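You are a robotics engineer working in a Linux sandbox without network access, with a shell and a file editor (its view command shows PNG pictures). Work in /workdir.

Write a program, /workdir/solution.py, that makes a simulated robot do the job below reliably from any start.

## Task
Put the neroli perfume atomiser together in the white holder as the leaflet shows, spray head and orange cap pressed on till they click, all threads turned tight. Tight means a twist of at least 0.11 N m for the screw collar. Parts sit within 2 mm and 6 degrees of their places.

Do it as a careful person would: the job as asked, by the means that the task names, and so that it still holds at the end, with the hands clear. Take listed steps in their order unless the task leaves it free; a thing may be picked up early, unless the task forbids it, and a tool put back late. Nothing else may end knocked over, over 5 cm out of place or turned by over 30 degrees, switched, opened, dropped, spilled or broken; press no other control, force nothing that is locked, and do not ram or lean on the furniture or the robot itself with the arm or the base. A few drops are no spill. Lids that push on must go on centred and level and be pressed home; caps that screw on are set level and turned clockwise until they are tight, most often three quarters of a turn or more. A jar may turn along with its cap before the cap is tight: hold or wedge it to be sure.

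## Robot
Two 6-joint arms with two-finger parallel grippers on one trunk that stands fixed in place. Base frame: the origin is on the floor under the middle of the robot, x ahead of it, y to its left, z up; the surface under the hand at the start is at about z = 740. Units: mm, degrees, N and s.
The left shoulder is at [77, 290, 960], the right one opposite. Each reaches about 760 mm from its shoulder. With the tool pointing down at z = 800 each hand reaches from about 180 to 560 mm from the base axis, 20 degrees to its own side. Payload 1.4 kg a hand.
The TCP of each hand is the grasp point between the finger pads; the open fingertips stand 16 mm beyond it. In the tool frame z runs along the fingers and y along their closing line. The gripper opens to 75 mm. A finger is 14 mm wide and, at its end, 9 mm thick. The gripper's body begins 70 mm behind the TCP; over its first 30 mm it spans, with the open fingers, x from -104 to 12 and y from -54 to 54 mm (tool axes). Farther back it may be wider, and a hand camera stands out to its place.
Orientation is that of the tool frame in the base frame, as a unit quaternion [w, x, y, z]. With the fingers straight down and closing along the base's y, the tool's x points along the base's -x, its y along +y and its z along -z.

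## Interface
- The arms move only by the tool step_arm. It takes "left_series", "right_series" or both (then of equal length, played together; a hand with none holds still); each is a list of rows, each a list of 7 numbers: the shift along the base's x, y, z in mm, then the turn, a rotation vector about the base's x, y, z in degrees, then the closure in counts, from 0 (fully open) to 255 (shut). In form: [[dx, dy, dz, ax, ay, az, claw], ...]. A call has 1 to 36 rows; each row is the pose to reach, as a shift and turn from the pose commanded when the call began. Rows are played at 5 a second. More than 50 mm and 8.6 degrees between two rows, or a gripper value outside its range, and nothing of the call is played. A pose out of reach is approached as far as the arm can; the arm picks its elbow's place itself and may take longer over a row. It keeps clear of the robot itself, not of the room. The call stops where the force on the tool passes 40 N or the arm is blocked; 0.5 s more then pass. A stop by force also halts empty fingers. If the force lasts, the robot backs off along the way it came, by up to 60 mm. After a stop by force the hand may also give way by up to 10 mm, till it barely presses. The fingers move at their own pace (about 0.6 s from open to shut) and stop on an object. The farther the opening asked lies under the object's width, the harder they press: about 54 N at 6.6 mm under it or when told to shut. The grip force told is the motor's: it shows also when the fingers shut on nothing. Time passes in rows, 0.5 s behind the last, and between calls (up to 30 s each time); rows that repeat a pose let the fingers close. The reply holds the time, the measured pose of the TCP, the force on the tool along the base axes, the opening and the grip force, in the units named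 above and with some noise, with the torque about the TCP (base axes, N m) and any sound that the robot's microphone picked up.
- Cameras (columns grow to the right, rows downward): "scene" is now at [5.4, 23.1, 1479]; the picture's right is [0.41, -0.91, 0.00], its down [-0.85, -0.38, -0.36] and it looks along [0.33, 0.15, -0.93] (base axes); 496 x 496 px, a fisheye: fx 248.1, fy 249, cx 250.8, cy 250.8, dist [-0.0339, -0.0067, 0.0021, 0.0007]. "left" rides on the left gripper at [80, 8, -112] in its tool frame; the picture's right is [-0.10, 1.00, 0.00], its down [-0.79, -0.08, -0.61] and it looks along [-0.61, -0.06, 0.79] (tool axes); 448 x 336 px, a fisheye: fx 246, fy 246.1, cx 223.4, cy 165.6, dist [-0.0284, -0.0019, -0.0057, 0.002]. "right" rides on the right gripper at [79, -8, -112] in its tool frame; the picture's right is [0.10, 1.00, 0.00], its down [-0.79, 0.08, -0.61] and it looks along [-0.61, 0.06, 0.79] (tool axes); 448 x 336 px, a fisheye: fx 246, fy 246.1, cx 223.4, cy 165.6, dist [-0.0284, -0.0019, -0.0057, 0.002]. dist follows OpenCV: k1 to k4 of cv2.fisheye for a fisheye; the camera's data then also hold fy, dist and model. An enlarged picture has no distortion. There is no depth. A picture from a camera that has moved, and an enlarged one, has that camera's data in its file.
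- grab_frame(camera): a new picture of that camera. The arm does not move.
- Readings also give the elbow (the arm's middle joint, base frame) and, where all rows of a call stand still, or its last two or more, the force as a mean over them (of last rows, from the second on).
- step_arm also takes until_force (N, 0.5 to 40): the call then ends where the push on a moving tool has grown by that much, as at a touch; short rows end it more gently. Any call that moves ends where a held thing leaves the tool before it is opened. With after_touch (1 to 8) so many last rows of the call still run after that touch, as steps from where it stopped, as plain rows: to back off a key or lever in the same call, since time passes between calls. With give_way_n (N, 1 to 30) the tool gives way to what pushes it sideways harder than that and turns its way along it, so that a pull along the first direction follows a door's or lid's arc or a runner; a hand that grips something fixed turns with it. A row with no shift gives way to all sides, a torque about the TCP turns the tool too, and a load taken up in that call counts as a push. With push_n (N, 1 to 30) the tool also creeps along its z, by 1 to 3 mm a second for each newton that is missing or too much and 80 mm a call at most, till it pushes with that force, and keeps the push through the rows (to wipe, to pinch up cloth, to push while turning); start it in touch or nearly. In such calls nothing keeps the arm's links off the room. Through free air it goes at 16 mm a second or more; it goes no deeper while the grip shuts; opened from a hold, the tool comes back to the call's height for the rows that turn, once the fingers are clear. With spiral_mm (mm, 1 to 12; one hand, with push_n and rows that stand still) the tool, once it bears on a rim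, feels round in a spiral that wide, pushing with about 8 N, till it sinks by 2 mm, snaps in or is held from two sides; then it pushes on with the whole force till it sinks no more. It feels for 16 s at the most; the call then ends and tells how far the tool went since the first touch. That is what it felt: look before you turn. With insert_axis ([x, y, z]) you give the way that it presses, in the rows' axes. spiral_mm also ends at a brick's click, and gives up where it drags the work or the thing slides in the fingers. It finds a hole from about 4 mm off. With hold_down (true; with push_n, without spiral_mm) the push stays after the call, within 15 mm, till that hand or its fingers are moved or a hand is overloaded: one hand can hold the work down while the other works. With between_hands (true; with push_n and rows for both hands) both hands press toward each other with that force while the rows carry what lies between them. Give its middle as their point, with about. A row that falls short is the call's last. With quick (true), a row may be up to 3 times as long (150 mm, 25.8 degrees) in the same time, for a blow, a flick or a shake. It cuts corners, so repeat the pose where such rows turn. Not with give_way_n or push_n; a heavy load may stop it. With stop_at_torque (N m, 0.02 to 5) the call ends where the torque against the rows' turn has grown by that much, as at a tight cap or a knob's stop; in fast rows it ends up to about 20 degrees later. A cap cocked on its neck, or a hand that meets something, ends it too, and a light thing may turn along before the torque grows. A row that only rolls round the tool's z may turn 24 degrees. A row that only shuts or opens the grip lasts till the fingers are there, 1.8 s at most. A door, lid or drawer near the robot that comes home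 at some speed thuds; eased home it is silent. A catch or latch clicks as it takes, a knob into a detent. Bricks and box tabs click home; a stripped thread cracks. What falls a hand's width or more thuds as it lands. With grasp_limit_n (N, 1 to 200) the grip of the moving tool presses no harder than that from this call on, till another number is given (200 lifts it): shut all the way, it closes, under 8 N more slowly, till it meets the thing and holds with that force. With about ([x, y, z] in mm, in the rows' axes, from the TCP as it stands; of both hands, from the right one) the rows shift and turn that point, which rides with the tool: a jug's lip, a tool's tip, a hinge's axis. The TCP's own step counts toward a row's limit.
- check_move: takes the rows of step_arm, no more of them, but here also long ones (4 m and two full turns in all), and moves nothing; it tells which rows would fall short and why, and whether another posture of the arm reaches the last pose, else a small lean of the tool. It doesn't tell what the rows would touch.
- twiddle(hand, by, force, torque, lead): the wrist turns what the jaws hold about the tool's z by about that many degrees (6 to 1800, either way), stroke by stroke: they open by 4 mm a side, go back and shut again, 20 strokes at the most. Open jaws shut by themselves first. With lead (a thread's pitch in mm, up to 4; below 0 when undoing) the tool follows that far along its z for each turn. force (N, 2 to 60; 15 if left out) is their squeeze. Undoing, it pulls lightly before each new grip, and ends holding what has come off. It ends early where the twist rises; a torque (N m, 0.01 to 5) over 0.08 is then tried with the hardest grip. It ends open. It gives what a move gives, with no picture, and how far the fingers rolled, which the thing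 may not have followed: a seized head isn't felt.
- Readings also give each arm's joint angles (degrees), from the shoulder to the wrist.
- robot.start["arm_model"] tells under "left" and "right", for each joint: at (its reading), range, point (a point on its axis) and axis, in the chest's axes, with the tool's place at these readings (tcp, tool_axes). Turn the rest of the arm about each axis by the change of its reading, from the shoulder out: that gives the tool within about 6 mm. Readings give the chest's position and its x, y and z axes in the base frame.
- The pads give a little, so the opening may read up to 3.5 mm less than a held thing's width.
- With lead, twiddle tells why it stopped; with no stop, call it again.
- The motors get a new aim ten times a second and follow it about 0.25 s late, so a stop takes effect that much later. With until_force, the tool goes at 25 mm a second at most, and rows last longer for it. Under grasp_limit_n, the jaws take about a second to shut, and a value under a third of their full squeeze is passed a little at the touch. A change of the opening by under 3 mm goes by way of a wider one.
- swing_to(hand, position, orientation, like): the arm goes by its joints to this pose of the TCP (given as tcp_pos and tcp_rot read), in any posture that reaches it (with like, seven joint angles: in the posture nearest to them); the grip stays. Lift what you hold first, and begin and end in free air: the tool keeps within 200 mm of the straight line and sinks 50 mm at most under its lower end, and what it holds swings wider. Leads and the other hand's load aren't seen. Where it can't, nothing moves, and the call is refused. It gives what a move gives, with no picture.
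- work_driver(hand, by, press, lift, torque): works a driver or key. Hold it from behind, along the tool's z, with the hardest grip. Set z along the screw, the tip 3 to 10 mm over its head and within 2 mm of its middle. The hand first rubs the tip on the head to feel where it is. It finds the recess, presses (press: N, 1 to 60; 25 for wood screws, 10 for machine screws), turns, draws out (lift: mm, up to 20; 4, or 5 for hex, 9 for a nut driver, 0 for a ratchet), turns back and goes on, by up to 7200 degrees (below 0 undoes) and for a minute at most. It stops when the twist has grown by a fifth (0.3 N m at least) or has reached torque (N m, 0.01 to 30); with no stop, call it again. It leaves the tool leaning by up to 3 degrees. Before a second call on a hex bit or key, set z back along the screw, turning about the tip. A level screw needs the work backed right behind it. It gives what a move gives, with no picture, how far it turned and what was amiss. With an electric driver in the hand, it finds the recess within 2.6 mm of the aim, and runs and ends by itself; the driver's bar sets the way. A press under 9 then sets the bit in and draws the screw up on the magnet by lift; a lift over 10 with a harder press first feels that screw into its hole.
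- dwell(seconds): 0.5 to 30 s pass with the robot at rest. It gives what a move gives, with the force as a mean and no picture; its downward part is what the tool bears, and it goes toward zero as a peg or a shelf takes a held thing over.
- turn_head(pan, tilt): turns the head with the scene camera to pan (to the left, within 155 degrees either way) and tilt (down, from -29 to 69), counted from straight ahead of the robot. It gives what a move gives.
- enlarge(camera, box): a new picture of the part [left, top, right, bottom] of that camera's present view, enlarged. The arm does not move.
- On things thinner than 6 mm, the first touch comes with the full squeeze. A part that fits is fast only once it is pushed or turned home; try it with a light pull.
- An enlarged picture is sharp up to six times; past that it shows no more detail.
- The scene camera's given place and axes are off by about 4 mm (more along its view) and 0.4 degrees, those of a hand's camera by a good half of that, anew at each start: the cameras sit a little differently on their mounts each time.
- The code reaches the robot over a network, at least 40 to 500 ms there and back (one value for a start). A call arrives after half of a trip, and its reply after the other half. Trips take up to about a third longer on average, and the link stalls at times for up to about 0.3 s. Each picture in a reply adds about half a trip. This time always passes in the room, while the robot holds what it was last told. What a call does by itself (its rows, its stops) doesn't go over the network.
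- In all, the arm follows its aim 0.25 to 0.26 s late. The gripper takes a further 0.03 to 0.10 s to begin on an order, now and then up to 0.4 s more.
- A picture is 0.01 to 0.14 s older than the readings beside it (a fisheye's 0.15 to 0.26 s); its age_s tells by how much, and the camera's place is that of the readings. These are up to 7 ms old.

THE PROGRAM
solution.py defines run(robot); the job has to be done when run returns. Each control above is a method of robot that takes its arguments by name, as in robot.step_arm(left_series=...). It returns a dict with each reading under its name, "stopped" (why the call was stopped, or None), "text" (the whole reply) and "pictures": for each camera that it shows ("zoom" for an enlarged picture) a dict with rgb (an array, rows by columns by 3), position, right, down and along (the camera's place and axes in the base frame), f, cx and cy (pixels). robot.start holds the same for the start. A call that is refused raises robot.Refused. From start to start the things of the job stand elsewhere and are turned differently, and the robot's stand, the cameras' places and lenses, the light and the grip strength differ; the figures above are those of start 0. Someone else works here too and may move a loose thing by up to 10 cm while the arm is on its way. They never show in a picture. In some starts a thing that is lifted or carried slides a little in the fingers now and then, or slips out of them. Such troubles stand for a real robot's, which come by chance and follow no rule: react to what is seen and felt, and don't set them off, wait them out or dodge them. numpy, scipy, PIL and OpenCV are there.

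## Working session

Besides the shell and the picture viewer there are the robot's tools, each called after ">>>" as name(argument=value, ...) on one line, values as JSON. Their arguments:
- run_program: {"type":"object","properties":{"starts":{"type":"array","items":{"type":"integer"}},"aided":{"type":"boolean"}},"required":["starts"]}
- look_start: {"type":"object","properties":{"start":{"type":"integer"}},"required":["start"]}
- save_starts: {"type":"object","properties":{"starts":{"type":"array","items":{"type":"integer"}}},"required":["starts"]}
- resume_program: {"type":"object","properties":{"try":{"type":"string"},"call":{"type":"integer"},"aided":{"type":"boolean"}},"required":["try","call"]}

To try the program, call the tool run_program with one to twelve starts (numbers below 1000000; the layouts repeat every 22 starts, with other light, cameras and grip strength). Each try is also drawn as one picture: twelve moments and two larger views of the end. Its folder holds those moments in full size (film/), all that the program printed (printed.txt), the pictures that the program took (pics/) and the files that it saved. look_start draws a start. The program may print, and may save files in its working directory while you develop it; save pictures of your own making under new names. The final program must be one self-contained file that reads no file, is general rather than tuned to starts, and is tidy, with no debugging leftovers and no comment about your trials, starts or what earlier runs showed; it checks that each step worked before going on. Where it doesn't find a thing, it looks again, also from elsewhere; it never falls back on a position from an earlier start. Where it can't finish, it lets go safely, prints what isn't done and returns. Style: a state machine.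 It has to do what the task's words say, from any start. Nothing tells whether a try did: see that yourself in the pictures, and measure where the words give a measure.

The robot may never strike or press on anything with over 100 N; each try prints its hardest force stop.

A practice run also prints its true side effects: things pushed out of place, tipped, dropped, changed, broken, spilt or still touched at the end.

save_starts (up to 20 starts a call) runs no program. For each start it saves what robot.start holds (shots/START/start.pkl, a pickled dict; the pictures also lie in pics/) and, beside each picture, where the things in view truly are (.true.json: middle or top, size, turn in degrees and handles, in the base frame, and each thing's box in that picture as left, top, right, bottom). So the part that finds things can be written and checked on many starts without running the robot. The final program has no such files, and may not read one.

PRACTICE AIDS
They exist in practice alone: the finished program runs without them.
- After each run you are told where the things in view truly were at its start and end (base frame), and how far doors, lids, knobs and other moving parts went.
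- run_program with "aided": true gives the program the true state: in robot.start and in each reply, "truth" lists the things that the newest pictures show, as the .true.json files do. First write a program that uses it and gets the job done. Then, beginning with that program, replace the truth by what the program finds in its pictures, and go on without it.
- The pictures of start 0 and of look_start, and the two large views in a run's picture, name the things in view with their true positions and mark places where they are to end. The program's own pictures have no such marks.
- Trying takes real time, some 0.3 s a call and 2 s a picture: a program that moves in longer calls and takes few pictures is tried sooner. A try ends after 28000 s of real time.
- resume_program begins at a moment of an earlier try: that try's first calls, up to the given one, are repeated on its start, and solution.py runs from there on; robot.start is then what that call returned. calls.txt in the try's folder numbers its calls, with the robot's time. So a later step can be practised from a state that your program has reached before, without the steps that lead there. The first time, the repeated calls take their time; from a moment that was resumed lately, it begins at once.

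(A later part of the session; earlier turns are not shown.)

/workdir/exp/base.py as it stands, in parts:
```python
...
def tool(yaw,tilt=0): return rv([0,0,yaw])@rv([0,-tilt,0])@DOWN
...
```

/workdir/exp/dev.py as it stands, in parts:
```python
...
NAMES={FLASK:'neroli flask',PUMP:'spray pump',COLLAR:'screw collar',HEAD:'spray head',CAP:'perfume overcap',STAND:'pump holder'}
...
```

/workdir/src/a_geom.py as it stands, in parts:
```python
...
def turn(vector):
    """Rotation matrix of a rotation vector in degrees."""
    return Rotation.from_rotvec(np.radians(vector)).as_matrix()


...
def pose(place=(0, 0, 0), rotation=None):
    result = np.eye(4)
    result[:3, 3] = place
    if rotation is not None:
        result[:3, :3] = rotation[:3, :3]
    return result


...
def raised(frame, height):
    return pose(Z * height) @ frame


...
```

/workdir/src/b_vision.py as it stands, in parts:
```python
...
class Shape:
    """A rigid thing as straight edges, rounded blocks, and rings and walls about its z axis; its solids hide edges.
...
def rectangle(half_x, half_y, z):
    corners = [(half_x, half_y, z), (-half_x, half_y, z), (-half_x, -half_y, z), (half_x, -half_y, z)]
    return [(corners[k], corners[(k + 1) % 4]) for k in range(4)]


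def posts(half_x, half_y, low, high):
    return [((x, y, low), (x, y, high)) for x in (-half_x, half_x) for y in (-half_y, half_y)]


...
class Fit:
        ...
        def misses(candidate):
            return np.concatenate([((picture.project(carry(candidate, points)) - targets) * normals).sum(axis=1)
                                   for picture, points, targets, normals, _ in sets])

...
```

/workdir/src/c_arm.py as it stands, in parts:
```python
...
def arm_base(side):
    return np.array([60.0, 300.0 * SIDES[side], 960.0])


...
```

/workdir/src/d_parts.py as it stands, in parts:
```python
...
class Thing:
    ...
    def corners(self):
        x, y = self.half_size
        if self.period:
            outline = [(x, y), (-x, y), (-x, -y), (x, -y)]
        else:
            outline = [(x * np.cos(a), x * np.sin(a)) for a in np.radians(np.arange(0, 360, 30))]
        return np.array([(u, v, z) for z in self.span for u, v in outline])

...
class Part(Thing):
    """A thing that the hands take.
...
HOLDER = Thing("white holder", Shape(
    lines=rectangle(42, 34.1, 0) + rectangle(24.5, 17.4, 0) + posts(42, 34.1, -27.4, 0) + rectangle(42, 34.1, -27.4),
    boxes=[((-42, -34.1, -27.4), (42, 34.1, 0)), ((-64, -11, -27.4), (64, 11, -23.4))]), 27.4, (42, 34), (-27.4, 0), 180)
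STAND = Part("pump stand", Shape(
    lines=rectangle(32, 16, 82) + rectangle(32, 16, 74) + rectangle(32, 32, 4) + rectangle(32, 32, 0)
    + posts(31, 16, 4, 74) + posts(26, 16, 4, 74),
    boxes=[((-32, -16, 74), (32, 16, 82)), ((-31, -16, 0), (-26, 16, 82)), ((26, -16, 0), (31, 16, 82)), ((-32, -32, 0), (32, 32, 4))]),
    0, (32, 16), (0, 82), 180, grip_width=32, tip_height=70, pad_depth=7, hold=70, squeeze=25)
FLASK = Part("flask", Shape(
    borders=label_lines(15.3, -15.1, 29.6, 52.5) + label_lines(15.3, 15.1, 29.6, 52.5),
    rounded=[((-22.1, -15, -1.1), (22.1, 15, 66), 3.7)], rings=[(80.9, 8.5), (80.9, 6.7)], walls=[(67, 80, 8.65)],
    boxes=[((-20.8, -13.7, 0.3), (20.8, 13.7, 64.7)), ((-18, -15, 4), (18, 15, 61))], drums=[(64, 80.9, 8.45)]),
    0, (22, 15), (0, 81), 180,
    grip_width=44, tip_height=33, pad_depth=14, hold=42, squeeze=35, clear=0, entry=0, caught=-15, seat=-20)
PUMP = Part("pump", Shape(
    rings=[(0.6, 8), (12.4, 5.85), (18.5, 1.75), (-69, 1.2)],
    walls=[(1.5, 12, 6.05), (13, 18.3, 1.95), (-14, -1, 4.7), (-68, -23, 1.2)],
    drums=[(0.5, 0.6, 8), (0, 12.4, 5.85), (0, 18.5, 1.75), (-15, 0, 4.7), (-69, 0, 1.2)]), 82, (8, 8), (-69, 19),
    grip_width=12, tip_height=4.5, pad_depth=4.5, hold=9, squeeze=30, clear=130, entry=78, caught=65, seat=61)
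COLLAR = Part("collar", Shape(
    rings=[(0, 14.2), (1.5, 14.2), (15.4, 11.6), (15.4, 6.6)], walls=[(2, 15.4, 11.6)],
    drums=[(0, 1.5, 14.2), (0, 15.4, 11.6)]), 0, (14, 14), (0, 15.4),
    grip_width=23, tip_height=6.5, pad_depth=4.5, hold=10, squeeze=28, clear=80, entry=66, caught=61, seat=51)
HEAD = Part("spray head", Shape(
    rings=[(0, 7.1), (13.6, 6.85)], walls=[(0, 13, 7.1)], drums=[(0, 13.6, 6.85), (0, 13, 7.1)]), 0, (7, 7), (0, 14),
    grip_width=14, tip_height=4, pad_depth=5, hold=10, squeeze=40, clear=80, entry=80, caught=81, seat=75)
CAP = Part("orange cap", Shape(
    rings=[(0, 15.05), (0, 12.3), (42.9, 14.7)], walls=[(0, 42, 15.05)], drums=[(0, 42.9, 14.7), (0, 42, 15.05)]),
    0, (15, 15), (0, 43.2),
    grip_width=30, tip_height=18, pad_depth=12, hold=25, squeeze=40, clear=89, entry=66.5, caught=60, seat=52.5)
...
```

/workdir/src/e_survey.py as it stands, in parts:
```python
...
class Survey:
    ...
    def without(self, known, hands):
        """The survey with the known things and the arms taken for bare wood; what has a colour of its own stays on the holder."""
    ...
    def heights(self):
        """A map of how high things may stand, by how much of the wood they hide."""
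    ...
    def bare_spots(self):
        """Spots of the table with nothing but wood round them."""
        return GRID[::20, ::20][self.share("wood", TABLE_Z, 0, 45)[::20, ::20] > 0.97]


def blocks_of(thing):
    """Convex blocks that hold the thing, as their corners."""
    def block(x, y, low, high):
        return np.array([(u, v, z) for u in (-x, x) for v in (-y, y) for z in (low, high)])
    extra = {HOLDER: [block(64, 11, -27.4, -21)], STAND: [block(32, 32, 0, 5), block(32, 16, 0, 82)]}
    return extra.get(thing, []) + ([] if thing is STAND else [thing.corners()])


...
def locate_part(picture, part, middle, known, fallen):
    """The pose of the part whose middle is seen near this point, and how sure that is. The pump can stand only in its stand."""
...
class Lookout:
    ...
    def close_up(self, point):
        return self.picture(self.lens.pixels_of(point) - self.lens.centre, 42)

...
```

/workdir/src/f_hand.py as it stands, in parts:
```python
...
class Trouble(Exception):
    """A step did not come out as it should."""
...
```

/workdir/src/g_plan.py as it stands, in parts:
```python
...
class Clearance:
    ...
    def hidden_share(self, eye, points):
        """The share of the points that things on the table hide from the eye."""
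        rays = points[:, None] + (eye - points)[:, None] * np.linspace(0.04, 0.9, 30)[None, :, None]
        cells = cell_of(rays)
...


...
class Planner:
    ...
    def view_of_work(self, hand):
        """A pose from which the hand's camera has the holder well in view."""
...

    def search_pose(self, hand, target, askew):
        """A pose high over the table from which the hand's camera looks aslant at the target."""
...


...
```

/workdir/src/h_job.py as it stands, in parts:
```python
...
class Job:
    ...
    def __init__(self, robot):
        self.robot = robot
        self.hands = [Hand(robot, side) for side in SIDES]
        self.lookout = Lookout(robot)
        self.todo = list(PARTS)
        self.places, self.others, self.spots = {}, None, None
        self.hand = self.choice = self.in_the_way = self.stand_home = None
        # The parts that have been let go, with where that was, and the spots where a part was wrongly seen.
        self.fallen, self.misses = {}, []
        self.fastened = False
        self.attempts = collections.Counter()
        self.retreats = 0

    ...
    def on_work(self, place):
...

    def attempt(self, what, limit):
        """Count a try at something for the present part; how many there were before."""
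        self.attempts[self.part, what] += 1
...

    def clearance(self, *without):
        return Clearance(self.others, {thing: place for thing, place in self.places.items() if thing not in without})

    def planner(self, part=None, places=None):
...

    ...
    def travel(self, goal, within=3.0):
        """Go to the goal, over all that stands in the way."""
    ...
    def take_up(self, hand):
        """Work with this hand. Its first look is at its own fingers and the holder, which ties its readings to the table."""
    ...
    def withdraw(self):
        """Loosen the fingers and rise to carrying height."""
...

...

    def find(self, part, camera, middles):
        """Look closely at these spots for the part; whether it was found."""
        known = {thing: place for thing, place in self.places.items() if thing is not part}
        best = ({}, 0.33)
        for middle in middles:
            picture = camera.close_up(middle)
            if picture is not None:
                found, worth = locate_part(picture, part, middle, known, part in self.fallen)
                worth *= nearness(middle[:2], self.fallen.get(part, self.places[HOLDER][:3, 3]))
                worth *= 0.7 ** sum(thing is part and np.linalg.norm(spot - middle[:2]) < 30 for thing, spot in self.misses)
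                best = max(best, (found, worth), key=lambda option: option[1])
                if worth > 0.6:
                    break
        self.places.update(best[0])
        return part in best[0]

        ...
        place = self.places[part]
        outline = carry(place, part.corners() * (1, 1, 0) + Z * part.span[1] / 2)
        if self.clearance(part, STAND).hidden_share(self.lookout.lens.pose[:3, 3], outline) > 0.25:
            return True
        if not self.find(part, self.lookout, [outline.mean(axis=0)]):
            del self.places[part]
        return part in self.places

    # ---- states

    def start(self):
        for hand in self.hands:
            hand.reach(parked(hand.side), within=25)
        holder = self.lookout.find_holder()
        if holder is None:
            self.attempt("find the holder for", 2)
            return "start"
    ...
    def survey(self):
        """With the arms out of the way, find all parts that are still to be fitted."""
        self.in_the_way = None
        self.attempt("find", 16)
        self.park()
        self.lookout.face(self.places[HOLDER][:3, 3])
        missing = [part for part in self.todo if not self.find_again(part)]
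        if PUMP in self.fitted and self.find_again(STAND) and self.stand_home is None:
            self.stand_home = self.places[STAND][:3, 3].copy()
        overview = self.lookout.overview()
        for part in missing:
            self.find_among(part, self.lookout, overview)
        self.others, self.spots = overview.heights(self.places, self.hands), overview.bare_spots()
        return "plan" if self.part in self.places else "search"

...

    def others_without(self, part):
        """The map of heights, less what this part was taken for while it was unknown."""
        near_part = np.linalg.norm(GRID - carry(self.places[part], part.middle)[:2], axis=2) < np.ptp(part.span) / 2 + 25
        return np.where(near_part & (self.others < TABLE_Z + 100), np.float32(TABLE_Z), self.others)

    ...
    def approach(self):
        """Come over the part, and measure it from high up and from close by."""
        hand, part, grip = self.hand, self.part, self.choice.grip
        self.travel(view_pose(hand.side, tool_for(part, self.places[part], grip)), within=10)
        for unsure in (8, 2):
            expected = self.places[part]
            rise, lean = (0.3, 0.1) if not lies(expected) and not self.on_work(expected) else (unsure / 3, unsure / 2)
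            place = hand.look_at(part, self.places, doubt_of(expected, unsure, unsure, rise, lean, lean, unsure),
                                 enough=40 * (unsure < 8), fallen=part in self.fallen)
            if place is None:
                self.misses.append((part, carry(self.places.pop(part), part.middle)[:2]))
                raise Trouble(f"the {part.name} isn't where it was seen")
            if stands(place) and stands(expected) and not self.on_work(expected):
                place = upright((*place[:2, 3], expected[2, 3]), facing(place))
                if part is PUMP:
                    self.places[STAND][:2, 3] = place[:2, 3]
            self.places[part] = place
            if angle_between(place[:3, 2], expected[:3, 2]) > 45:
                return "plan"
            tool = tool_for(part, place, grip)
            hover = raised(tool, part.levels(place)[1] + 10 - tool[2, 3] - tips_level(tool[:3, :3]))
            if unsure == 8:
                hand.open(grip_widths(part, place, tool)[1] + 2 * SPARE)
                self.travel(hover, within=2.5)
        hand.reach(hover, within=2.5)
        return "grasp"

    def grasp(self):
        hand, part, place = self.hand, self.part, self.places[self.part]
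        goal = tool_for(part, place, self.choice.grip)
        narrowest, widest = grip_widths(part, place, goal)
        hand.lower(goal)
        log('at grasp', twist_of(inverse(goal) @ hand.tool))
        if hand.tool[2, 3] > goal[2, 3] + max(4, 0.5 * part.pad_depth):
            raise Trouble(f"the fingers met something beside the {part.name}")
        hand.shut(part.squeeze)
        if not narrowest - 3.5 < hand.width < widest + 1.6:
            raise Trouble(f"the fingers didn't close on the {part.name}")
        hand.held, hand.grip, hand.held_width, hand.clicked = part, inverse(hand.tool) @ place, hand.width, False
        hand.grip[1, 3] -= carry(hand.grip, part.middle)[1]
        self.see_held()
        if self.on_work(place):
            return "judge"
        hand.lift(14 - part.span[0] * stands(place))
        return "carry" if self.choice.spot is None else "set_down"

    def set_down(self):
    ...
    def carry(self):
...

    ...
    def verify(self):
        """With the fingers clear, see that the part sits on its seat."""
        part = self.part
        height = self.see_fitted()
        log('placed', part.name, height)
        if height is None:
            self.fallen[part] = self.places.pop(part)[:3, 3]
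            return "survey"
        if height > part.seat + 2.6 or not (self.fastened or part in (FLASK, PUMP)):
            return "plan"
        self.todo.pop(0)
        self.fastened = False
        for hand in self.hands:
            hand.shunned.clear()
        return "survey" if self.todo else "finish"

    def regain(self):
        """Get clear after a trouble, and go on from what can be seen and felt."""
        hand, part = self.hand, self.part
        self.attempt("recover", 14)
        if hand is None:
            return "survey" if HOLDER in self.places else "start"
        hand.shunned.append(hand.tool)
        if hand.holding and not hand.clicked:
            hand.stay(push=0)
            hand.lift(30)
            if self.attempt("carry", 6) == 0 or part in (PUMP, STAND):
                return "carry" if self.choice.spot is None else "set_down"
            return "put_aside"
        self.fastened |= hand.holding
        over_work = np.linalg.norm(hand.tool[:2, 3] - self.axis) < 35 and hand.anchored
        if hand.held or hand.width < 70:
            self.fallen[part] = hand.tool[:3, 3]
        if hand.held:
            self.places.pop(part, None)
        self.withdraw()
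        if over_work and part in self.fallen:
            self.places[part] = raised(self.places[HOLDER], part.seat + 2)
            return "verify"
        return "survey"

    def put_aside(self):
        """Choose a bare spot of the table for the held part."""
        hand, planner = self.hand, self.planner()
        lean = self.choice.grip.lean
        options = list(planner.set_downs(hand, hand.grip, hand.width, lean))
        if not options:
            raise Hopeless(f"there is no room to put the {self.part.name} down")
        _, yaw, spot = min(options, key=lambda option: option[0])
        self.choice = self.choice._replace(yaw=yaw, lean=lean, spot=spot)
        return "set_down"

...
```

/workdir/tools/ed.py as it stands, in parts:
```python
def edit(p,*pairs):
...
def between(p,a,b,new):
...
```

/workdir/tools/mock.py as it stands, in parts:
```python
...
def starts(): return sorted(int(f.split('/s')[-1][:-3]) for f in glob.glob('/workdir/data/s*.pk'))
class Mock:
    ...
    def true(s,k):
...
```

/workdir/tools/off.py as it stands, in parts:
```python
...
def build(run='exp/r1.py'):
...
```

```bash
cd /workdir && cat exp/dev.py exp/r1.py exp/r3.py exp/r4.py tools/mock.py tools/dev.sh tools/mk.sh tools/off.py; ls tools data
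```

```text
# ======================= dev overlay (never in the final program)
import pickle, io, time, traceback, os
np.set_printoptions(precision=1,suppress=True,linewidth=200)
_LOG=[None]; T0=time.time()
def log(*a):
    if _LOG[0] is None: _LOG[0]=open('log.txt','w')
    print(*a,file=_LOG[0],flush=True)
class Rec:
    def __init__(s,robot,n=0):
        s.r=robot; s.start=robot.start; s.Refused=robot.Refused; s.n=n; s.f=open('rec.pkl','wb'); s.tag=None; s.truth={}
        s.put('start',{},robot.start)
    def put(s,name,kw,r):
        d={k:v for k,v in r.items() if k!='pictures'}
        d['pictures']={c:{k:v for k,v in p.items() if k!='rgb'} for c,p in r.get('pictures',{}).items()}
        for t in r.get('truth',[]) or []: s.truth[t['name']]=t
        pickle.dump(dict(n=s.n,name=name,kw=kw,r=d,tag=s.tag),s.f); s.f.flush()
        if name in('step_arm','twiddle','dwell'):
            for h in('left','right'):
                if h+'_series' in kw or kw.get('hand')==h:
                    rows=kw.get(h+'_series',[[]]); o={k:v for k,v in kw.items() if 'series' not in k}
                    extra=[l for l in r['text'].split('\n') if not l.startswith(('left_','right_','chest','clock','head pan')) and 'joints allow' not in l and 'stops so far' not in l]
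                    log(f"  {s.n} {h[0]} {len(rows)}x{np.array(rows[-1])} {o or ''} -> {np.array(r[h+'_tcp_pos'])} F{np.array(r[h+'_contact_force'])} T{r[h+'_torque']} w{r[h+'_width']} g{r[h+'_grip_force']}",*extra)
    def __getattr__(s,name):
        def f(**kw):
            s.n+=1
            r=getattr(s.r,name)(**kw); s.put(name,kw,r); return r
        return f
REC=[None]
def overlay(P,shape,frame,blockers,text,name):
    im=(255*(P.rgb/255.)**0.7).astype(np.uint8); sc=1.5
    im=cv2.resize(im,None,fx=sc,fy=sc,interpolation=cv2.INTER_CUBIC)
    for u,v in visible_edges(P,shape,frame,blockers,spacing=5)[1]: cv2.circle(im,(int(((u+.5)*sc-.5)*16),int(((v+.5)*sc-.5)*16)),14,(0,255,0),-1,cv2.LINE_AA,4)
    if P.width==448: im=im[::-1,::-1].copy()
    cv2.putText(im,text,(3,20),0,.7,(255,255,0),2,cv2.LINE_AA)
    k=0
    while os.path.exists(f'ov_{REC[0].n:03d}_{k}.jpg'): k+=1
    cv2.imwrite(f'ov_{REC[0].n:03d}_{k}.jpg',im[:,:,::-1])
_best_fit=best_fit
def best_fit(picture,thing,frame,spread,window,blockers,*a,**k):
    fit=_best_fit(picture,thing,frame,spread,window,blockers,*a,**k)
    d=twist_of(inverse(frame)@fit.frame)
    log(f'  {REC[0].n} fit {thing.name} s={fit.support:.2f} n={fit.count} d={d} sig={np.sqrt(np.diag(spread))} f={picture.focal[0]:.0f} dist={np.linalg.norm(frame[:3,3]):.0f}')
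    overlay(picture,thing.shape,fit.frame,blockers,f'{REC[0].n} {thing.name} {fit.support:.2f}',thing.name)
    with open('fits.pkl','ab') as f: _Pk(f).dump(dict(n=REC[0].n,thing=thing.name,frame=frame,fit=fit.frame,support=fit.support,spread=spread,window=window,tag=REC[0].tag,
        pic=dict(rgb=picture.rgb.astype(np.uint8),position=picture.pose[:3,3],right=picture.pose[:3,0],down=picture.pose[:3,1],along=picture.pose[:3,2],f=picture.focal[0],cx=picture.centre[0],cy=picture.centre[1]),blockers=blockers))
    return fit
def _names():
    d={}
    for k,v in globals().items():
        if isinstance(v,Thing): d[id(v)]=k; d[id(v.shape)]=k+'.shape'
        elif isinstance(v,type) and v.__module__==Thing.__module__: d[id(v)]=k
    for s in(-1,1): d[id(FINGER_SOLIDS[s])]=f'FINGER_SOLIDS[{s}]'
    d[id(REC[0])]='REC[0]'
    return d
class _Pk(pickle.Pickler):
    def __init__(s,f): super().__init__(f); s.names=_names()
    def persistent_id(s,o): return s.names.get(id(o))
class _Un(pickle.Unpickler):
    def persistent_load(s,p): return eval(p,globals())
def checkpoint(job,state):
    import gzip
    log(f'== {REC[0].n} {state} {job.part.name if job.todo else 0} t={time.time()-T0:.0f}'); REC[0].tag=state
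    with gzip.open(f'ck_{REC[0].n:03d}_{state}.pk','wb',1) as f: _Pk(f).dump(job)
def restore(path):
    import gzip
    return _Un(gzip.open(path,'rb')).load()
NAMES={FLASK:'neroli flask',PUMP:'spray pump',COLLAR:'screw collar',HEAD:'spray head',CAP:'perfume overcap',STAND:'pump holder'}
_locate=locate
def locate(picture,thing,middle,known,*a,**k):
    place,worth=_locate(picture,thing,middle,known,*a,**k)
    t=REC[0].truth.get(NAMES.get(thing))
    log(f'  {REC[0].n} locate {thing.name} at {middle[:2]} ->',None if place is None else (place[:2,3],round(heading(place[:3,0]))),f'{worth:.2f}',t and (t['centre'],t['yaw'],t['tilt']))
    with open('locs.pkl','ab') as f: _Pk(f).dump(dict(n=REC[0].n,thing=thing,middle=middle,known=known,place=place,worth=worth,truth=t,args=a,
        pic=dict(rgb=picture.rgb.astype(np.uint8),position=picture.pose[:3,3],right=picture.pose[:3,0],down=picture.pose[:3,1],along=picture.pose[:3,2],f=picture.focal[0],cx=picture.centre[0],cy=picture.centre[1])))
    return place,worth
def run(robot):
    REC[0]=robot=Rec(robot)
    job=Job(robot); state='start'; JOB[0]=job
    while state:
        checkpoint(job,state)
        try: state=getattr(job,state)()
        except Exception as e:
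            log('TROUBLE',e); print(robot.n,state,str(e)[:70])
            if not isinstance(e,(Trouble,Hopeless)): log(traceback.format_exc()); print('EXC')
            state = "give_up" if job.retreats or isinstance(e, Hopeless) or not job.todo else "regain"
JOB=[None]
def run(robot):
    REC[0]=robot=Rec(robot)
    job=Job(robot); state='start'; JOB[0]=job
    while state:
        checkpoint(job,state)
        try: state=getattr(job,state)()
        except Exception as e:
            log('TROUBLE',e); print(robot.n,state,str(e)[:70])
            if not isinstance(e,(Trouble,Hopeless)): log(traceback.format_exc()); print('EXC')
            state = "give_up" if job.retreats or isinstance(e, Hopeless) or not job.todo else "regain"
JOB=[None]

# practice only: open the fingers in mid-carry, to exercise the recovery
import random,re
_rng=random.Random(os.getcwd()); _start=int(re.findall(r'start(\d+)',os.getcwd())[-1]) if 'start' in os.getcwd() else random.randrange(100)
_DROPS={PARTS[_start%5]:0,PARTS[(_start+1+_start//5%4)%5]:0}
_step=Hand.step
def _dropping_step(self,rows,**options):
    job=JOB[0]; tag=REC[0].tag
    if self.held in _DROPS and tag in('grasp','carry','insert') and len(rows)>1 and self.tool[2,3]>job.places[self.held][2,3]+self.held.tip_height+8 and not options:
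        if _rng.random()<0.3 or tag=='insert':
            del _DROPS[self.held]; rows=np.array(rows); k=_rng.randrange(len(rows))
            rows=np.r_[rows[:k+1],rows[k:k+1],rows[k:k+1]]; rows[k:,6]=claw_for(self.width+7)
            log('DROP',self.held.name,tag,self.tool[:3,3]); print('DROP',self.held.name)
            _step(self,rows); r=_step(self,[[0]*6+[255]]*4); self.command=with_joints_turned(self.side,self.reading,self.sag)
            raise Trouble(f"the {self.held.name} slipped in the fingers")
    return _step(self,rows,**options)
Hand.step=_dropping_step
def run(robot):
    REC[0]=robot=Rec(robot); D={'lens':{k:v for k,v in robot.start['pictures']['scene'].items() if k!='rgb'}}
    def keep(name,box):
        r=robot.enlarge(camera='scene',box=[int(v) for v in box]); p=dict(r['pictures']['zoom']); p['box']=box
        p['rgb']=cv2.imencode('.png',np.asarray(p['rgb']).astype(np.uint8))[1]; D.setdefault(name,[]).append(p)
    job=Job(robot); L=job.lookout
    for hand in job.hands: hand.reach(parked(hand.side),within=25)
    holder=L.find_holder(); D['holder']=holder
    if holder is None: print('NO HOLDER'); return
    for hand in job.hands: hand.reach(parked(hand.side,heading(holder[:3,3])),within=25)
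    L.face(holder[:3,3]); c=L.lens.centre
    for r in(-58,58):
        for d in(-58,58): keep('wide',np.r_[c+(r,d)-62,c+(r,d)+62])
    for r in(-78,0,78):
        for d in(-78,0,78): keep('tiles',np.r_[c+(r,d)-42,c+(r,d)+42])
    D['truth']=robot.truth; D['hands']={h.side:h.reading for h in job.hands}
    pickle.dump(D,open('survey.pk','wb'))
# offline head camera from recorded tiles
import pickle, numpy as np, cv2, glob
NAMES={'FLASK':'neroli flask','PUMP':'spray pump','COLLAR':'screw collar','HEAD':'spray head','CAP':'perfume overcap','STAND':'pump holder'}
def K(p): return np.array([[p['f'],0,p['cx']],[0,p.get('fy',p['f']),p['cy']],[0,0,1]])
def Rm(p): return np.array([p['right'],p['down'],p['along']],float)
def starts(): return sorted(int(f.split('/s')[-1][:-3]) for f in glob.glob('/workdir/data/s*.pk'))
class Mock:
    def __init__(s,g,n,gain=1):
        s.g=g; s.D=D=pickle.load(open(f'/workdir/data/s{n}.pk','rb')); s.holder=D['holder']; s.truth=pickle.load(open('/workdir/data/truth.pkl','rb'))[n%22]
        for k in('wide','tiles'):
            for p in D[k]: p['rgb']=np.clip(cv2.imdecode(p['rgb'],1)*np.array(gain),0,255).astype(np.uint8)
        s.lens=g['Picture']({**D['lens'],'rgb':np.zeros((496,496,3))}); s.lens.pose=g['Picture'](D['wide'][0]).pose
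        class H:
            def __init__(h,side,r): h.side,h.reading=side,r
        s.hands=[H(*i) for i in D['hands'].items()]; s.count=0
    def true(s,k):
        t=s.truth[NAMES[k]]; g=s.g; return g['upright']((*t['centre'][:2],740+g[k].foot),t['yaw'])
    def close_up(s,point):
        s.count+=1
        g=s.g; ref=s.D['tiles'][4]; c=g['carry'](g['inverse'](s.lens.pose),point); xy=c[:2]/c[2]
        f=ref['f']/(1+xy@xy)**.85; out={**ref,'f':f,'fy':f,'cx':248-f*xy[0],'cy':248-f*xy[1]}; im=np.zeros((496,496,3),np.uint8)
        for p in s.D['wide']+s.D['tiles']:
            H=K(out)@Rm(out)@Rm(p).T@np.linalg.inv(K(p))
            m=cv2.warpPerspective(np.pad(np.ones((490,490),np.uint8),3),H,(496,496),flags=cv2.INTER_NEAREST)>0
            if m.any(): im[m]=cv2.warpPerspective(p['rgb'],H,(496,496),flags=cv2.INTER_CUBIC)[m]
        return g['Picture']({**out,'rgb':im})
    def overview(s,k='wide'): return s.g['Survey']([s.g['Picture'](p) for p in s.D[k]])
#!/bin/bash
cd /workdir; tools/mk.sh src/[a-h]_*.py exp/dev.py "$@"
#!/bin/bash
cd /workdir; cat "$@" > solution.py; python3 -m py_compile solution.py
# offline: load a dev build + checkpoint
import numpy as np, os, sys
def build(run='exp/r1.py'):
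    import glob
    src=''.join(open(f).read()+'\n\n' for f in sorted(glob.glob('/workdir/src/[a-h]_*.py'))+['/workdir/exp/dev.py','/workdir/'+run])
    g={'__name__':'sol'}; os.makedirs('/tmp/off',exist_ok=True); os.chdir('/tmp/off'); exec(compile(src,'sol','exec'),g)
    class R: n=0; truth={}; tag=None
    g['REC'][0]=R(); return g
data:
s34.pk
s44.pk
s46.pk
s47.pk
s50.pk
s54.pk
s57.pk
s58.pk
s59.pk
s60.pk
s61.pk
s63.pk
truth.pkl

tools:
cal.py
cal2.py
dev.sh
ed.py
fing.py
fits.py
hm.py
lagdata.py
ld.py
lg.sh
mk.sh
mock.py
off.py
py
sheet.py
src_015
src_016
src_017
st.py
tr.py
viz.py
```

```bash
cd /workdir && sed -n 286,320p src/f_hand.py; cat tools/ed.py tools/st.py tools/lg.sh; ls runs | tr '\n' ' '; df -h . | tail -1
```

```text
        picture.pose = self.tool @ self.mount
        return right_way_round(picture, thing, picture.pose @ fit.frame) if fallen else picture.pose @ fit.frame

    def look_at_held(self, places, picture=None):
        """Measure how the held thing sits in the fingers, where it may have slid; whether it is there, or else hidden."""
        frame = inverse(self.mount) @ self.grip
        spread = adjoint(self.grip) @ variances(2.5, 0.8, 3, 1.2, 4, 1.2) @ adjoint(self.grip).T
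        fits = []
        for scale in (1, 3):
            picture = picture or self.picture(carry(frame, self.held.corners()), 6 * scale)
            fits.append(best_fit(picture, self.held, frame, spread * scale ** 2, 7 * scale, self.blockers(places, self.held)))
            best, picture = max(fits, key=lambda fit: fit.support), None
            if best.count < 12:
                return True
            if best.support > 0.55:
                break
        if best.support > 0.45:
            self.grip = self.mount @ best.frame
        return best.support > 0.45


def best_fit(picture, thing, frame, spread, window, blockers):
    """Search for the thing around a pose with this covariance and fit it there; more widely if that goes badly."""
    prior, fits = near(frame, spread), []
    shows = np.array([1, 1, bool(thing.period)])
    sizes, axes = np.linalg.eigh(spread[3:, 3:] * np.outer(shows, shows))
    for sigmas, count, reaches in ((2.5, 3, (6, 4, 3, 2, 2)), (4.5, 6, (12, 8, 5, 3, 2, 2))):
        steps = int(min(sigmas * np.sqrt(sizes[-1]), 90) / 3)
        frames = [frame @ about(thing.middle, turn(3 * step * axes[:, -1])) for step in range(-steps, steps + 1)]
        starts = [frame] + search_shape(picture, thing.shape, frames, window, blockers, count=count, blur=2.5)
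        fits += [fit_shape([picture], thing.shape, start, prior, blockers, reaches) for start in starts]
        best = max(fits, key=lambda fit: fit.support - 0.005 * np.square(prior(fit.frame)).sum())
        if best.support > 0.62:
            break
    return best
def edit(p,*pairs):
    p='/workdir/'+p; s=open(p).read()
    for a,b in pairs:
        assert s.count(a)==1,(p,s.count(a),a)
        s=s.replace(a,b)
    open(p,'w').write(s)
def between(p,a,b,new):
    p='/workdir/'+p; s=open(p).read(); assert s.count(a)==1,(p,s.count(a),a); i=s.index(a); j=s.index(b,i) if b else len(s); open(p,'w').write(s[:i]+new+s[j:])
import sys,glob,re
for d in sorted(sum((glob.glob(f'/workdir/runs/{k}_start*') for k in sys.argv[1:]),[]),key=lambda s:(s.split('_start')[0],int(s.split('_start')[1]))):
    out=[];cur=None
    for l in open(d+'/log.txt'):
        l=re.sub(r'np.float64\(([-0-9.]{1,6})[0-9]*\)',r'\1',l)
        m=re.match(r'== (\d+) (\w+) (.*) t=',l)
        if m:
            part=m.group(3).split()[-1]
            if part!=cur: cur=part; out.append(' | '+part+':')
            s=m.group(2)
            if s in('insert','search','set_down','put_aside'): out.append({'insert':'i','search':'S','set_down':'D','put_aside':'A'}[s])
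        elif l.startswith('plan ('):
            m=re.match(r"plan \(([\d.]+), '(\w)\w+', Grip\(yaw=[^,]*, lean=([-\d]+)",l)
            if m: out.append(f' {m.group(2)}{m.group(3)}'+(f'(c{float(m.group(1)):.0f})' if float(m.group(1))>15 else ''))
        elif l.startswith('TROUBLE'): out.append('!')
    print(d.split('/')[-1][:3],d.split('start')[-1],''.join(out).replace(' | 0:',''))
#!/bin/bash
# lg.sh run [from] [to] : compact log
d=$(ls -d /workdir/runs/$1* | head -1)
awk -v a=${2:-0} -v b=${3:-99999} '{ if ($1 ~ /^[0-9]+$/) n=$1; else if ($1=="==") n=$2; if (n>=a && n<=b) print }' $d/log.txt | sed -E "s/np.float64\(([-0-9.]{1,6})[0-9]*\)/\1/g; s/ +/ /g; s/\[ /[/g; s/ \]/]/g; s/'until_force'/uf/; s/; the commanded pose is now the measured one//; s/([0-9]\.[0-9]{2})[0-9]+/\1/g"
002_start1 003_start0 004_start3 005_start3 006_start0 006_start1 006_start10 006_start2 006_start4 006_start5 006_start6 006_start7 006_start8 006_start9 007_start0 008_start18 009_start3 010_start3 011_start3 012_start3 013_start0 013_start6 014_start0 014_start1 014_start10 014_start12 014_start4 014_start5 014_start6 014_start7 015_start0 015_start1 015_start10 015_start11 015_start13 015_start14 015_start2 015_start7 015_start8 015_start9 016_start10 016_start14 016_start15 016_start16 016_start17 016_start18 016_start19 016_start2 016_start7 016_start9 017_start14 017_start17 017_start19 017_start2 017_start22 017_start25 017_start26 017_start27 017_start28 017_start34 020_start34 020_start45 020_start47 020_start48 020_start49 020_start50 020_start51 020_start52 020_start53 020_start56 021_start34 021_start44 021_start46 021_start47 021_start50 021_start54 021_start57 021_start58 021_start59 021_start60 021_start61 021_start63 /dev/vda        252G  5.8G   76G   8% /
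```

```bash
cd /workdir && cp -r src tools/src_021 && cat > /tmp/e1.py <<'EOF'
from ed import *
between('src/d_parts.py','STAND = Part(','FLASK = Part(','''STAND = Part("pump stand", Shape(
    lines=rectangle(32, 16, 82) + rectangle(32, 16, 73) + rectangle(32, 32, 5.5) + rectangle(32, 32, 0)
    + posts(32, 14, 5.5, 73) + posts(26.3, 14, 5.5, 73),
    boxes=[((-32, -16, 73), (32, 16, 82)), ((-32, -14, 0), (-26.3, 14, 82)), ((26.3, -14, 0), (32, 14, 82)),
           ((-32, -32, 0), (32, 32, 5.5))]),
    0, (32, 16), (0, 82), 180, grip_width=32, tip_height=70, pad_depth=7, hold=70, squeeze=25)
''')
edit('src/e_survey.py',('block(32, 32, 0, 5)','block(32, 32, 0, 5.5)'))
between('src/h_job.py','    def find(self, part, camera, middles):','    # ---- states','''    def find(self, part, camera, candidates):
        """Look closely at these spots for the part; whether it was found. A spot counts less where a hand missed it."""
        known = {thing: place for thing, place in self.places.items() if thing is not part}
        best, least = None, 0.4
        for middle, weight in candidates:
            weight *= 0.6 ** sum(thing is part and np.linalg.norm(spot - middle[:2]) < 30 for thing, spot in self.misses)
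            picture = camera.close_up(middle) if weight > least else None
            if picture is not None:
                place, worth = locate_part(picture, part, middle, known, part in self.fallen)
                if worth * weight > least:
                    best, least = place, worth * weight
            if least > 0.65:
                break
        if best is not None:
            self.places[part] = best
        return best is not None

    def find_among(self, part, camera, overview):
        """Look for the part wherever the overview has its colour; for the pump, first in its stand."""
        candidates = [(self.places[STAND][:3, 3] + 89 * Z, 1.0)] if part is PUMP and STAND in self.places else []
        if part is not PUMP or part in self.fallen:
            rest = overview.without(self.places, [hand for hand in self.hands if hand is not camera])
            around = self.fallen.get(part, self.places[HOLDER][:3, 3])
            candidates += rest.candidates(part, around, part in self.fallen, self.backdrops.get(part))
        return self.find(part, camera, candidates)

    def find_again(self, part):
        """Whether the part is still at its place, as far as the head can see that place."""
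        if part not in self.places:
            return False
        place = self.places[part]
        outline = carry(place, part.corners() * (1, 1, 0) + Z * part.span[1] / 2)
        hidden = self.clearance(part, STAND).hidden_share(self.lookout.lens.pose[:3, 3], outline)
        if not (self.on_work(place) or hidden > 0.25 or self.find(part, self.lookout, [(outline.mean(axis=0), 1.0)])):
            self.lose(part, place[:3, 3])
        return part in self.places

    def lose(self, part, point):
        """Forget the part's place: it may lie any way round this point."""
        self.places.pop(part, None)
        if part is STAND:
            self.stand_home = None
        else:
            self.fallen[part] = point

    def miss(self, why):
        """The hand doesn't find the part where it was seen."""
        middle = carry(self.places[self.part], self.part.middle)
        self.misses.append((self.part, middle[:2]))
        self.lose(self.part, middle)
        raise Trouble(why)

''')
between('src/h_job.py','        missing = [part for part in self.todo if not self.find_again(part)]','    def others_without','''        missing = [part for part in [STAND] + self.todo if not self.find_again(part)]
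        overview = self.lookout.overview()
        for part in missing:
            self.find_among(part, self.lookout, overview)
        if PUMP in self.fitted and STAND in self.places and self.stand_home is None:
            self.stand_home = self.places[STAND][:3, 3].copy()
        self.backdrop = overview.without(self.places, self.hands)
        self.others, self.spots = self.backdrop.heights(), overview.bare_spots()
        return "plan" if self.part in self.places else "search"

    def search(self):
        """Look for the part from other places with a hand's camera, and where the parked arm hid the table."""
        part, holder = self.part, self.places[HOLDER][:3, 3]
        count = self.attempt("search for", 16)
        if count % 8 == 7:
            self.misses.clear()
        if count % 4 == 2 and self.attempts[part, "reach"]:
            return "inspect"
        self.fallen.setdefault(part, holder)
        target = (self.fallen[part], holder, holder + turn(Z * 60 * count) @ (130, 0, 0))[min(count % 4, 2)]
        self.take_up(self.nearest_hand(target))
        self.travel(self.planner().search_pose(self.hand, target, (50, -50)[(count + count // 4) % 2]), within=15)
        for camera in (self.hand, self.lookout):
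            overview = camera.overview()
            if part is PUMP and STAND not in self.places:
                self.find_among(STAND, camera, overview)
            if self.find_among(part, camera, overview):
                self.others = self.others_without(part)
                return "plan"
        return "search"

    def inspect(self):
        """Look whether the part has come to sit on the work."""
        self.take_up(self.hand or self.nearest_hand(self.places[HOLDER][:3, 3]))
        self.travel(self.planner().view_of_work(self.hand), within=10)
        self.places[self.part] = raised(self.places[HOLDER], self.part.seat + 2)
        return "verify"

''')
edit('src/h_job.py',
('''        # The parts that have been let go, with where that was, and the spots where a part was wrongly seen.
        self.fallen, self.misses = {}, []
''','''        # The parts that may lie any way, with a point near each, and the spots where a part was wrongly seen.
        self.fallen, self.misses = {}, []
        # The last overview without the known things, and for each part the one from before it was last gripped.
        self.backdrop, self.backdrops = None, {}
'''),
('''    def clearance(self, *without):''','''    def nearest_hand(self, point):
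        return min(self.hands, key=lambda hand: np.linalg.norm(point - arm_base(hand.side)))

    def clearance(self, *without):'''),
('''                self.misses.append((part, carry(self.places.pop(part), part.middle)[:2]))
                raise Trouble(f"the {part.name} isn't where it was seen")
''','''                self.miss(f"the {part.name} isn't where it was seen")
'''),
('''                if part is PUMP:
                    self.places[STAND]''','''                if part is PUMP and STAND in self.places:
                    self.places[STAND]'''),
('''            raise Trouble(f"the fingers didn't close on the {part.name}")
        hand.held, hand.grip''','''            if self.on_work(place):
                self.miss(f"the {part.name} isn't on the work")
            raise Trouble(f"the fingers didn't close on the {part.name}")
        self.fastened, self.backdrops[part] = self.fastened and self.on_work(place), self.backdrop
        hand.held, hand.grip'''),
('''            self.fallen[part] = self.places.pop(part)[:3, 3]
            return "survey"
        if height > part.seat + 2.6 or not (self.fastened or part in (FLASK, PUMP)):''','''            self.lose(part, self.places[part][:3, 3])
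            return "survey"
        if height > part.seat + 2.6 or not self.fastened:'''),
)
between('src/h_job.py','        self.fastened |= hand.holding','    def put_aside','''        self.fastened |= hand.holding
        lost, point = hand.held is not None, hand.tool[:3, 3]
        if lost:
            self.lose(part, point)
        elif hand.width < 70 and part is not STAND:
            self.fallen[part] = point
        self.withdraw()
        return "inspect" if lost and part is not STAND and np.linalg.norm(point[:2] - self.axis) < 35 else "survey"

''')
EOF
tools/py /tmp/e1.py && cat > /tmp/t1.py <<'EOF'
import off,sys; from mock import *
import numpy as np, time
g=off.build(); globals().update({k:g[k] for k in 'FLASK PUMP COLLAR HEAD CAP STAND HOLDER'.split()})
N={g[k]:k for k in NAMES}
g['log']=lambda *a:None; g['locate']=g['_locate']
def job_for(M):
    J=g['Job'].__new__(g['Job']); import collections
    J.hands=M.hands; J.lookout=M; J.todo=list(g['PARTS']); J.places={HOLDER:M.holder}; J.others=None; J.in_the_way=J.hand=J.stand_home=None
    J.fallen={}; J.misses=[]; J.backdrops={}; J.attempts=collections.Counter(); M.face=lambda p:None
    return J
if __name__=='__main__':
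  gain=eval(sys.argv[1]) if len(sys.argv)>1 else 1; fallen=len(sys.argv)>2
  lp=g['locate_part']
  for n in starts():
    M=Mock(g,n,gain); J=job_for(M); out=[]
    if fallen: J.fallen={p:M.holder[:3,3] for p in g['PARTS']}
    def spy(pic,part,mid,known,f):
        pl,w=lp(pic,part,mid,known,f); e=None if pl is None else np.linalg.norm((pl-M.true(N[part]))[:2,3])
        out.append(f'{N[part][:2]}:{w:.2f}'+('' if e is not None and e<16 and g['stands'](pl) else f'(X{e and round(e)},t{0 if pl is None else round(g["tilt_of"](pl))})')); return pl,w
    g['locate_part']=spy; t=time.time()
    J.survey()
    bad=[N[p] for p in N if p not in J.places or np.linalg.norm((J.places[p]-M.true(N[p]))[:2,3])>16 or not g['stands'](J.places[p])]
    print(n,' '.join(out),'BAD' if bad else '',bad or '',f'{time.time()-t:.0f}s',flush=True)
EOF
cp /tmp/t1.py tools/t_survey.py; (tools/py tools/t_survey.py 1 > /tmp/o1.txt 2>&1 &  tools/py tools/t_survey.py 1 f > /tmp/o2.txt 2>&1; wait); cat /tmp/o1.txt /tmp/o2.txt
```

```text
34 ST:0.91 FL:0.23(X340,t0) FL:0.68 PU:0.87 CO:0.85 HE:0.95 CA:0.92   5s
44 ST:0.95 FL:0.69 PU:0.87 CO:0.83 HE:0.95 CA:0.90   5s
46 ST:0.86 FL:0.67 PU:0.82 CO:0.88 HE:0.41(X273,t0) HE:0.94 CA:0.85   4s
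47 ST:0.90 FL:0.71 PU:0.89 CO:0.86 HE:0.99 CA:0.94   5s
50 ST:0.92 FL:0.15(X232,t0) FL:0.82 PU:0.87 CO:0.91 HE:0.92 CA:0.92   5s
54 ST:0.92 FL:0.62 FL:0.23(X291,t0) FL:0.13(X400,t0) FL:0.04(X262,t0) PU:0.74 CO:0.36(X312,t0) CO:0.37(X301,t0) CO:0.36(X356,t0) CO:0.95 HE:0.23(X301,t0) HE:0.95 CA:0.91   8s
57 ST:0.88 FL:0.75 PU:0.93 CO:0.87 HE:0.28(X325,t0) HE:0.90 CA:0.94   5s
58 ST:0.82 FL:0.27(X247,t0) FL:0.23(X222,t0) FL:0.72 PU:0.92 CO:0.80 HE:0.90 CA:0.94   6s
59 ST:0.90 FL:0.76 PU:0.85 CO:0.85 HE:0.95 CA:0.90   5s
60 ST:0.92 FL:0.21(X369,t0) FL:0.23(X277,t0) FL:0.60 FL:0.26(X90,t0) FL:0.03(X410,t0) PU:0.84 CO:0.87 HE:0.98 CA:0.50 CA:0.29(X357,t0)   8s
61 ST:0.96 FL:0.65 FL:0.22(X436,t0) FL:0.09(X101,t0) PU:0.82 CO:0.85 HE:0.97 CA:0.96   6s
63 ST:0.94 FL:0.73 PU:0.87 CO:0.80 HE:0.94(X16,t0) CA:0.94 BAD ['HEAD'] 5s
34 ST:0.91 FL:0.26(X293,t91) FL:0.28(X317,t89) FL:0.69 PU:0.87 CO:0.85 HE:0.96(X19,t90) CA:0.92 BAD ['HEAD'] 8s
44 ST:0.95 FL:0.69 PU:0.87 CO:0.83 HE:0.95 CA:0.89   5s
46 ST:0.86 FL:0.67 PU:0.82 CO:0.88 HE:0.59(X265,t88) HE:0.94 CA:0.70   7s
47 ST:0.90 FL:0.72 PU:0.89 CO:0.86 HE:0.99 CA:0.93   6s
50 ST:0.92 FL:0.32(X216,t87) FL:0.82 PU:0.87 CO:0.91 HE:0.92 CA:0.92   7s
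54 ST:0.92 FL:0.62 FL:0.36(X260,t94) FL:0.15(X372,t92) FL:0.04(X263,t90) PU:0.74 CO:0.41(X316,t95) CO:0.50(X297,t95) CO:0.55(X355,t91) CO:0.95 HE:0.45(X302,t84) HE:0.95 CA:0.90   14s
57 ST:0.88 FL:0.76 PU:0.93 CO:0.87 HE:0.31(X331,t95) HE:0.90 CA:0.93   8s
58 ST:0.82 FL:0.29(X199,t90) FL:0.36(X215,t92) FL:0.72 PU:0.92 CO:0.80 HE:0.92(X9,t87) CA:0.95 BAD ['HEAD'] 9s
59 ST:0.90 FL:0.77 PU:0.85 CO:0.85 HE:0.95 CA:0.89   6s
60 ST:0.92 FL:0.23(X335,t89) FL:0.57 FL:0.26(X90,t0) FL:0.04(X408,t0) FL:0.09(X262,t94) PU:0.84 CO:0.87 HE:0.98 CA:0.68(X15,t85) BAD ['CAP'] 11s
61 ST:0.96 FL:0.63 FL:0.36(X397,t90) FL:0.11(X67,t94) PU:0.82 CO:0.85 HE:0.97 CA:0.94   7s
63 ST:0.94 FL:0.74 PU:0.87 CO:0.80 HE:0.97(X22,t90) CA:0.95 BAD ['HEAD'] 5s
```

```bash
cd /workdir && grep -n "TROUBLE\|^== .* \(approach\|grasp\) orange\|fit orange\|locate orange\|^plan" runs/020_start34/log.txt | sed -E "s/np.float64\(([-0-9.]{1,6})[0-9]*\)/\1/g; s/ +/ /g" | cut -c1-230 | tail -40
```

```text
499: 438 fit orange cap s=0.84 n=224 d=[ 2.3 5.1 -0. -0. -0.1 -0. ] sig=[8.2 8.2 1.4 0.4 0.4 8. ] f=908 dist=299
505: 444 fit orange cap s=0.79 n=358 d=[-2.8 -4.9 -0.2 -0.1 0. -0. ] sig=[2.6 2.6 1.3 0.4 0.3 2. ] f=785 dist=166
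507:== 445 grasp orange cap t=1266
511:TROUBLE the fingers met something beside the orange cap
522: 457 locate orange cap at [559.8 94.1] -> (array([559.7, 92.2]), 0) 0.87 ([547.0, 91.0, 761.0], -71.0, 0)
523: 457 locate orange cap at [559.8 94.1] -> (array([540.9, 89.6]), -170) 0.54 ([547.0, 91.0, 761.0], -71.0, 0)
526:plan (16.445, 'left', Grip(yaw=292, lean=22, shallow=False), 328, 22.0, None) tilt 0.0
528:== 463 approach orange cap t=1347
531: 466 fit orange cap s=0.68 n=81 d=[10.8 29.3 -0.7 0.2 0.1 0. ] sig=[8.3 8.3 1.6 0.5 0.4 8. ] f=920 dist=276
535: 470 fit orange cap s=0.69 n=118 d=[-2.9 2.3 -0.9 -0. -0.1 0. ] sig=[2.7 2.7 1.6 0.5 0.4 2. ] f=951 dist=187
538:== 472 grasp orange cap t=1362
544:TROUBLE the fingers met something beside the orange cap
555: 486 locate orange cap at [568.7 120.9] -> (array([563.5, 108.7]), 0) 0.13 ([548.0, 90.0, 761.0], -71.0, 0)
556: 486 locate orange cap at [568.7 120.9] -> (array([554.6, 86. ]), 81) 0.20 ([548.0, 90.0, 761.0], -71.0, 0)
558: 492 locate orange cap at [562.8 93.8] -> (array([559.9, 91.8]), 0) 0.93 ([548.0, 90.0, 761.0], -71.0, 0)
559: 492 locate orange cap at [562.8 93.8] -> (array([541.4, 89. ]), -170) 0.52 ([548.0, 90.0, 761.0], -71.0, 0)
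561:plan (22.777, 'left', Grip(yaw=292, lean=22, shallow=False), 336, 22.0, None) tilt 0.0
605: 530 locate orange cap at [559.9 91.8] -> (array([560. , 91.9]), 0) 0.90 ([548.0, 90.0, 761.0], -71.0, 0)
606: 530 locate orange cap at [559.9 91.8] -> (array([541.5, 88.4]), -170) 0.58 ([548.0, 90.0, 761.0], -71.0, 0)
609:plan (4.6446, 'left', Grip(yaw=12, lean=35, shallow=False), 336, 35.0, None) tilt 0.0
610:== 535 approach orange cap t=1522
612: 537 fit orange cap s=0.65 n=229 d=[-1.1 0. -1.6 -0.1 0.2 -0. ] sig=[8.3 8.3 1.6 0.4 0.4 8. ] f=921 dist=298
616: 541 fit orange cap s=0.71 n=360 d=[-0.2 3.5 -1.4 0.1 0. -0. ] sig=[2.7 2.7 1.3 0.4 0.4 2. ] f=869 dist=177
618:== 542 grasp orange cap t=1539
628:TROUBLE the fingers met something beside the orange cap
640: 561 locate orange cap at [559.5 94.1] -> (array([560.3, 92.1]), 0) 0.92 ([548.0, 90.0, 761.0], -71.0, 0)
641: 561 locate orange cap at [559.5 94.1] -> (array([541.7, 89. ]), -170) 0.57 ([548.0, 90.0, 761.0], -71.0, 0)
644:plan (8.5878, 'left', Grip(yaw=324, lean=29, shallow=False), 336, 29.0, None) tilt 0.0
646:== 567 approach orange cap t=1590
648: 569 fit orange cap s=0.47 n=245 d=[-2. -1.8 -1.2 0. 0. 0. ] sig=[8.2 8.2 1.4 0.4 0.3 8. ] f=928 dist=280
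652: 573 fit orange cap s=0.78 n=383 d=[ 0.7 0.2 -0.7 -0.1 -0.1 0. ] sig=[2.4 2.5 1.3 0.3 0.3 2. ] f=941 dist=181
653:== 573 grasp orange cap t=1604
663: 582 fit orange cap s=0.76 n=319 d=[-0.4 0.4 1.3 0. -0.1 0. ] sig=[2.9 2.2 2.9 2.5 3.3 1.2] f=932 dist=158
667:TROUBLE the orange cap slipped in the fingers
677: 592 fit orange cap s=0.86 n=327 d=[ 0.9 -0.6 -5.1 -1.6 -1.8 -0. ] sig=[2.9 2.2 2.9 2.5 3.3 1.2] f=933 dist=157
692: 606 fit orange cap s=0.85 n=329 d=[-0. 0. 0.1 -0.1 -0. 0. ] sig=[3.1 2.3 2.9 2.5 3.3 1.2] f=936 dist=161
705: 617 fit orange cap s=0.81 n=329 d=[-0. -0. -0. -0. 0.2 0. ] sig=[3.1 2.3 2.9 2.5 3.3 1.2] f=936 dist=161
716: 625 fit orange cap s=0.86 n=332 d=[ 0.1 -0.1 -0.2 0. -0.1 -0. ] sig=[3.1 2.3 2.9 2.5 3.3 1.2] f=944 dist=161
729: 636 fit orange cap s=0.83 n=329 d=[-0.1 0.1 0.2 -0. 0.1 0. ] sig=[3.1 2.3 2.9 2.5 3.3 1.2] f=936 dist=161
744: 646 fit orange cap s=0.65 n=290 d=[-0. -0.3 -0.9 0.1 -0.2 -0. ] sig=[0.6 0.6 3. 0.7 0.7 0.7] f=875 dist=183
```

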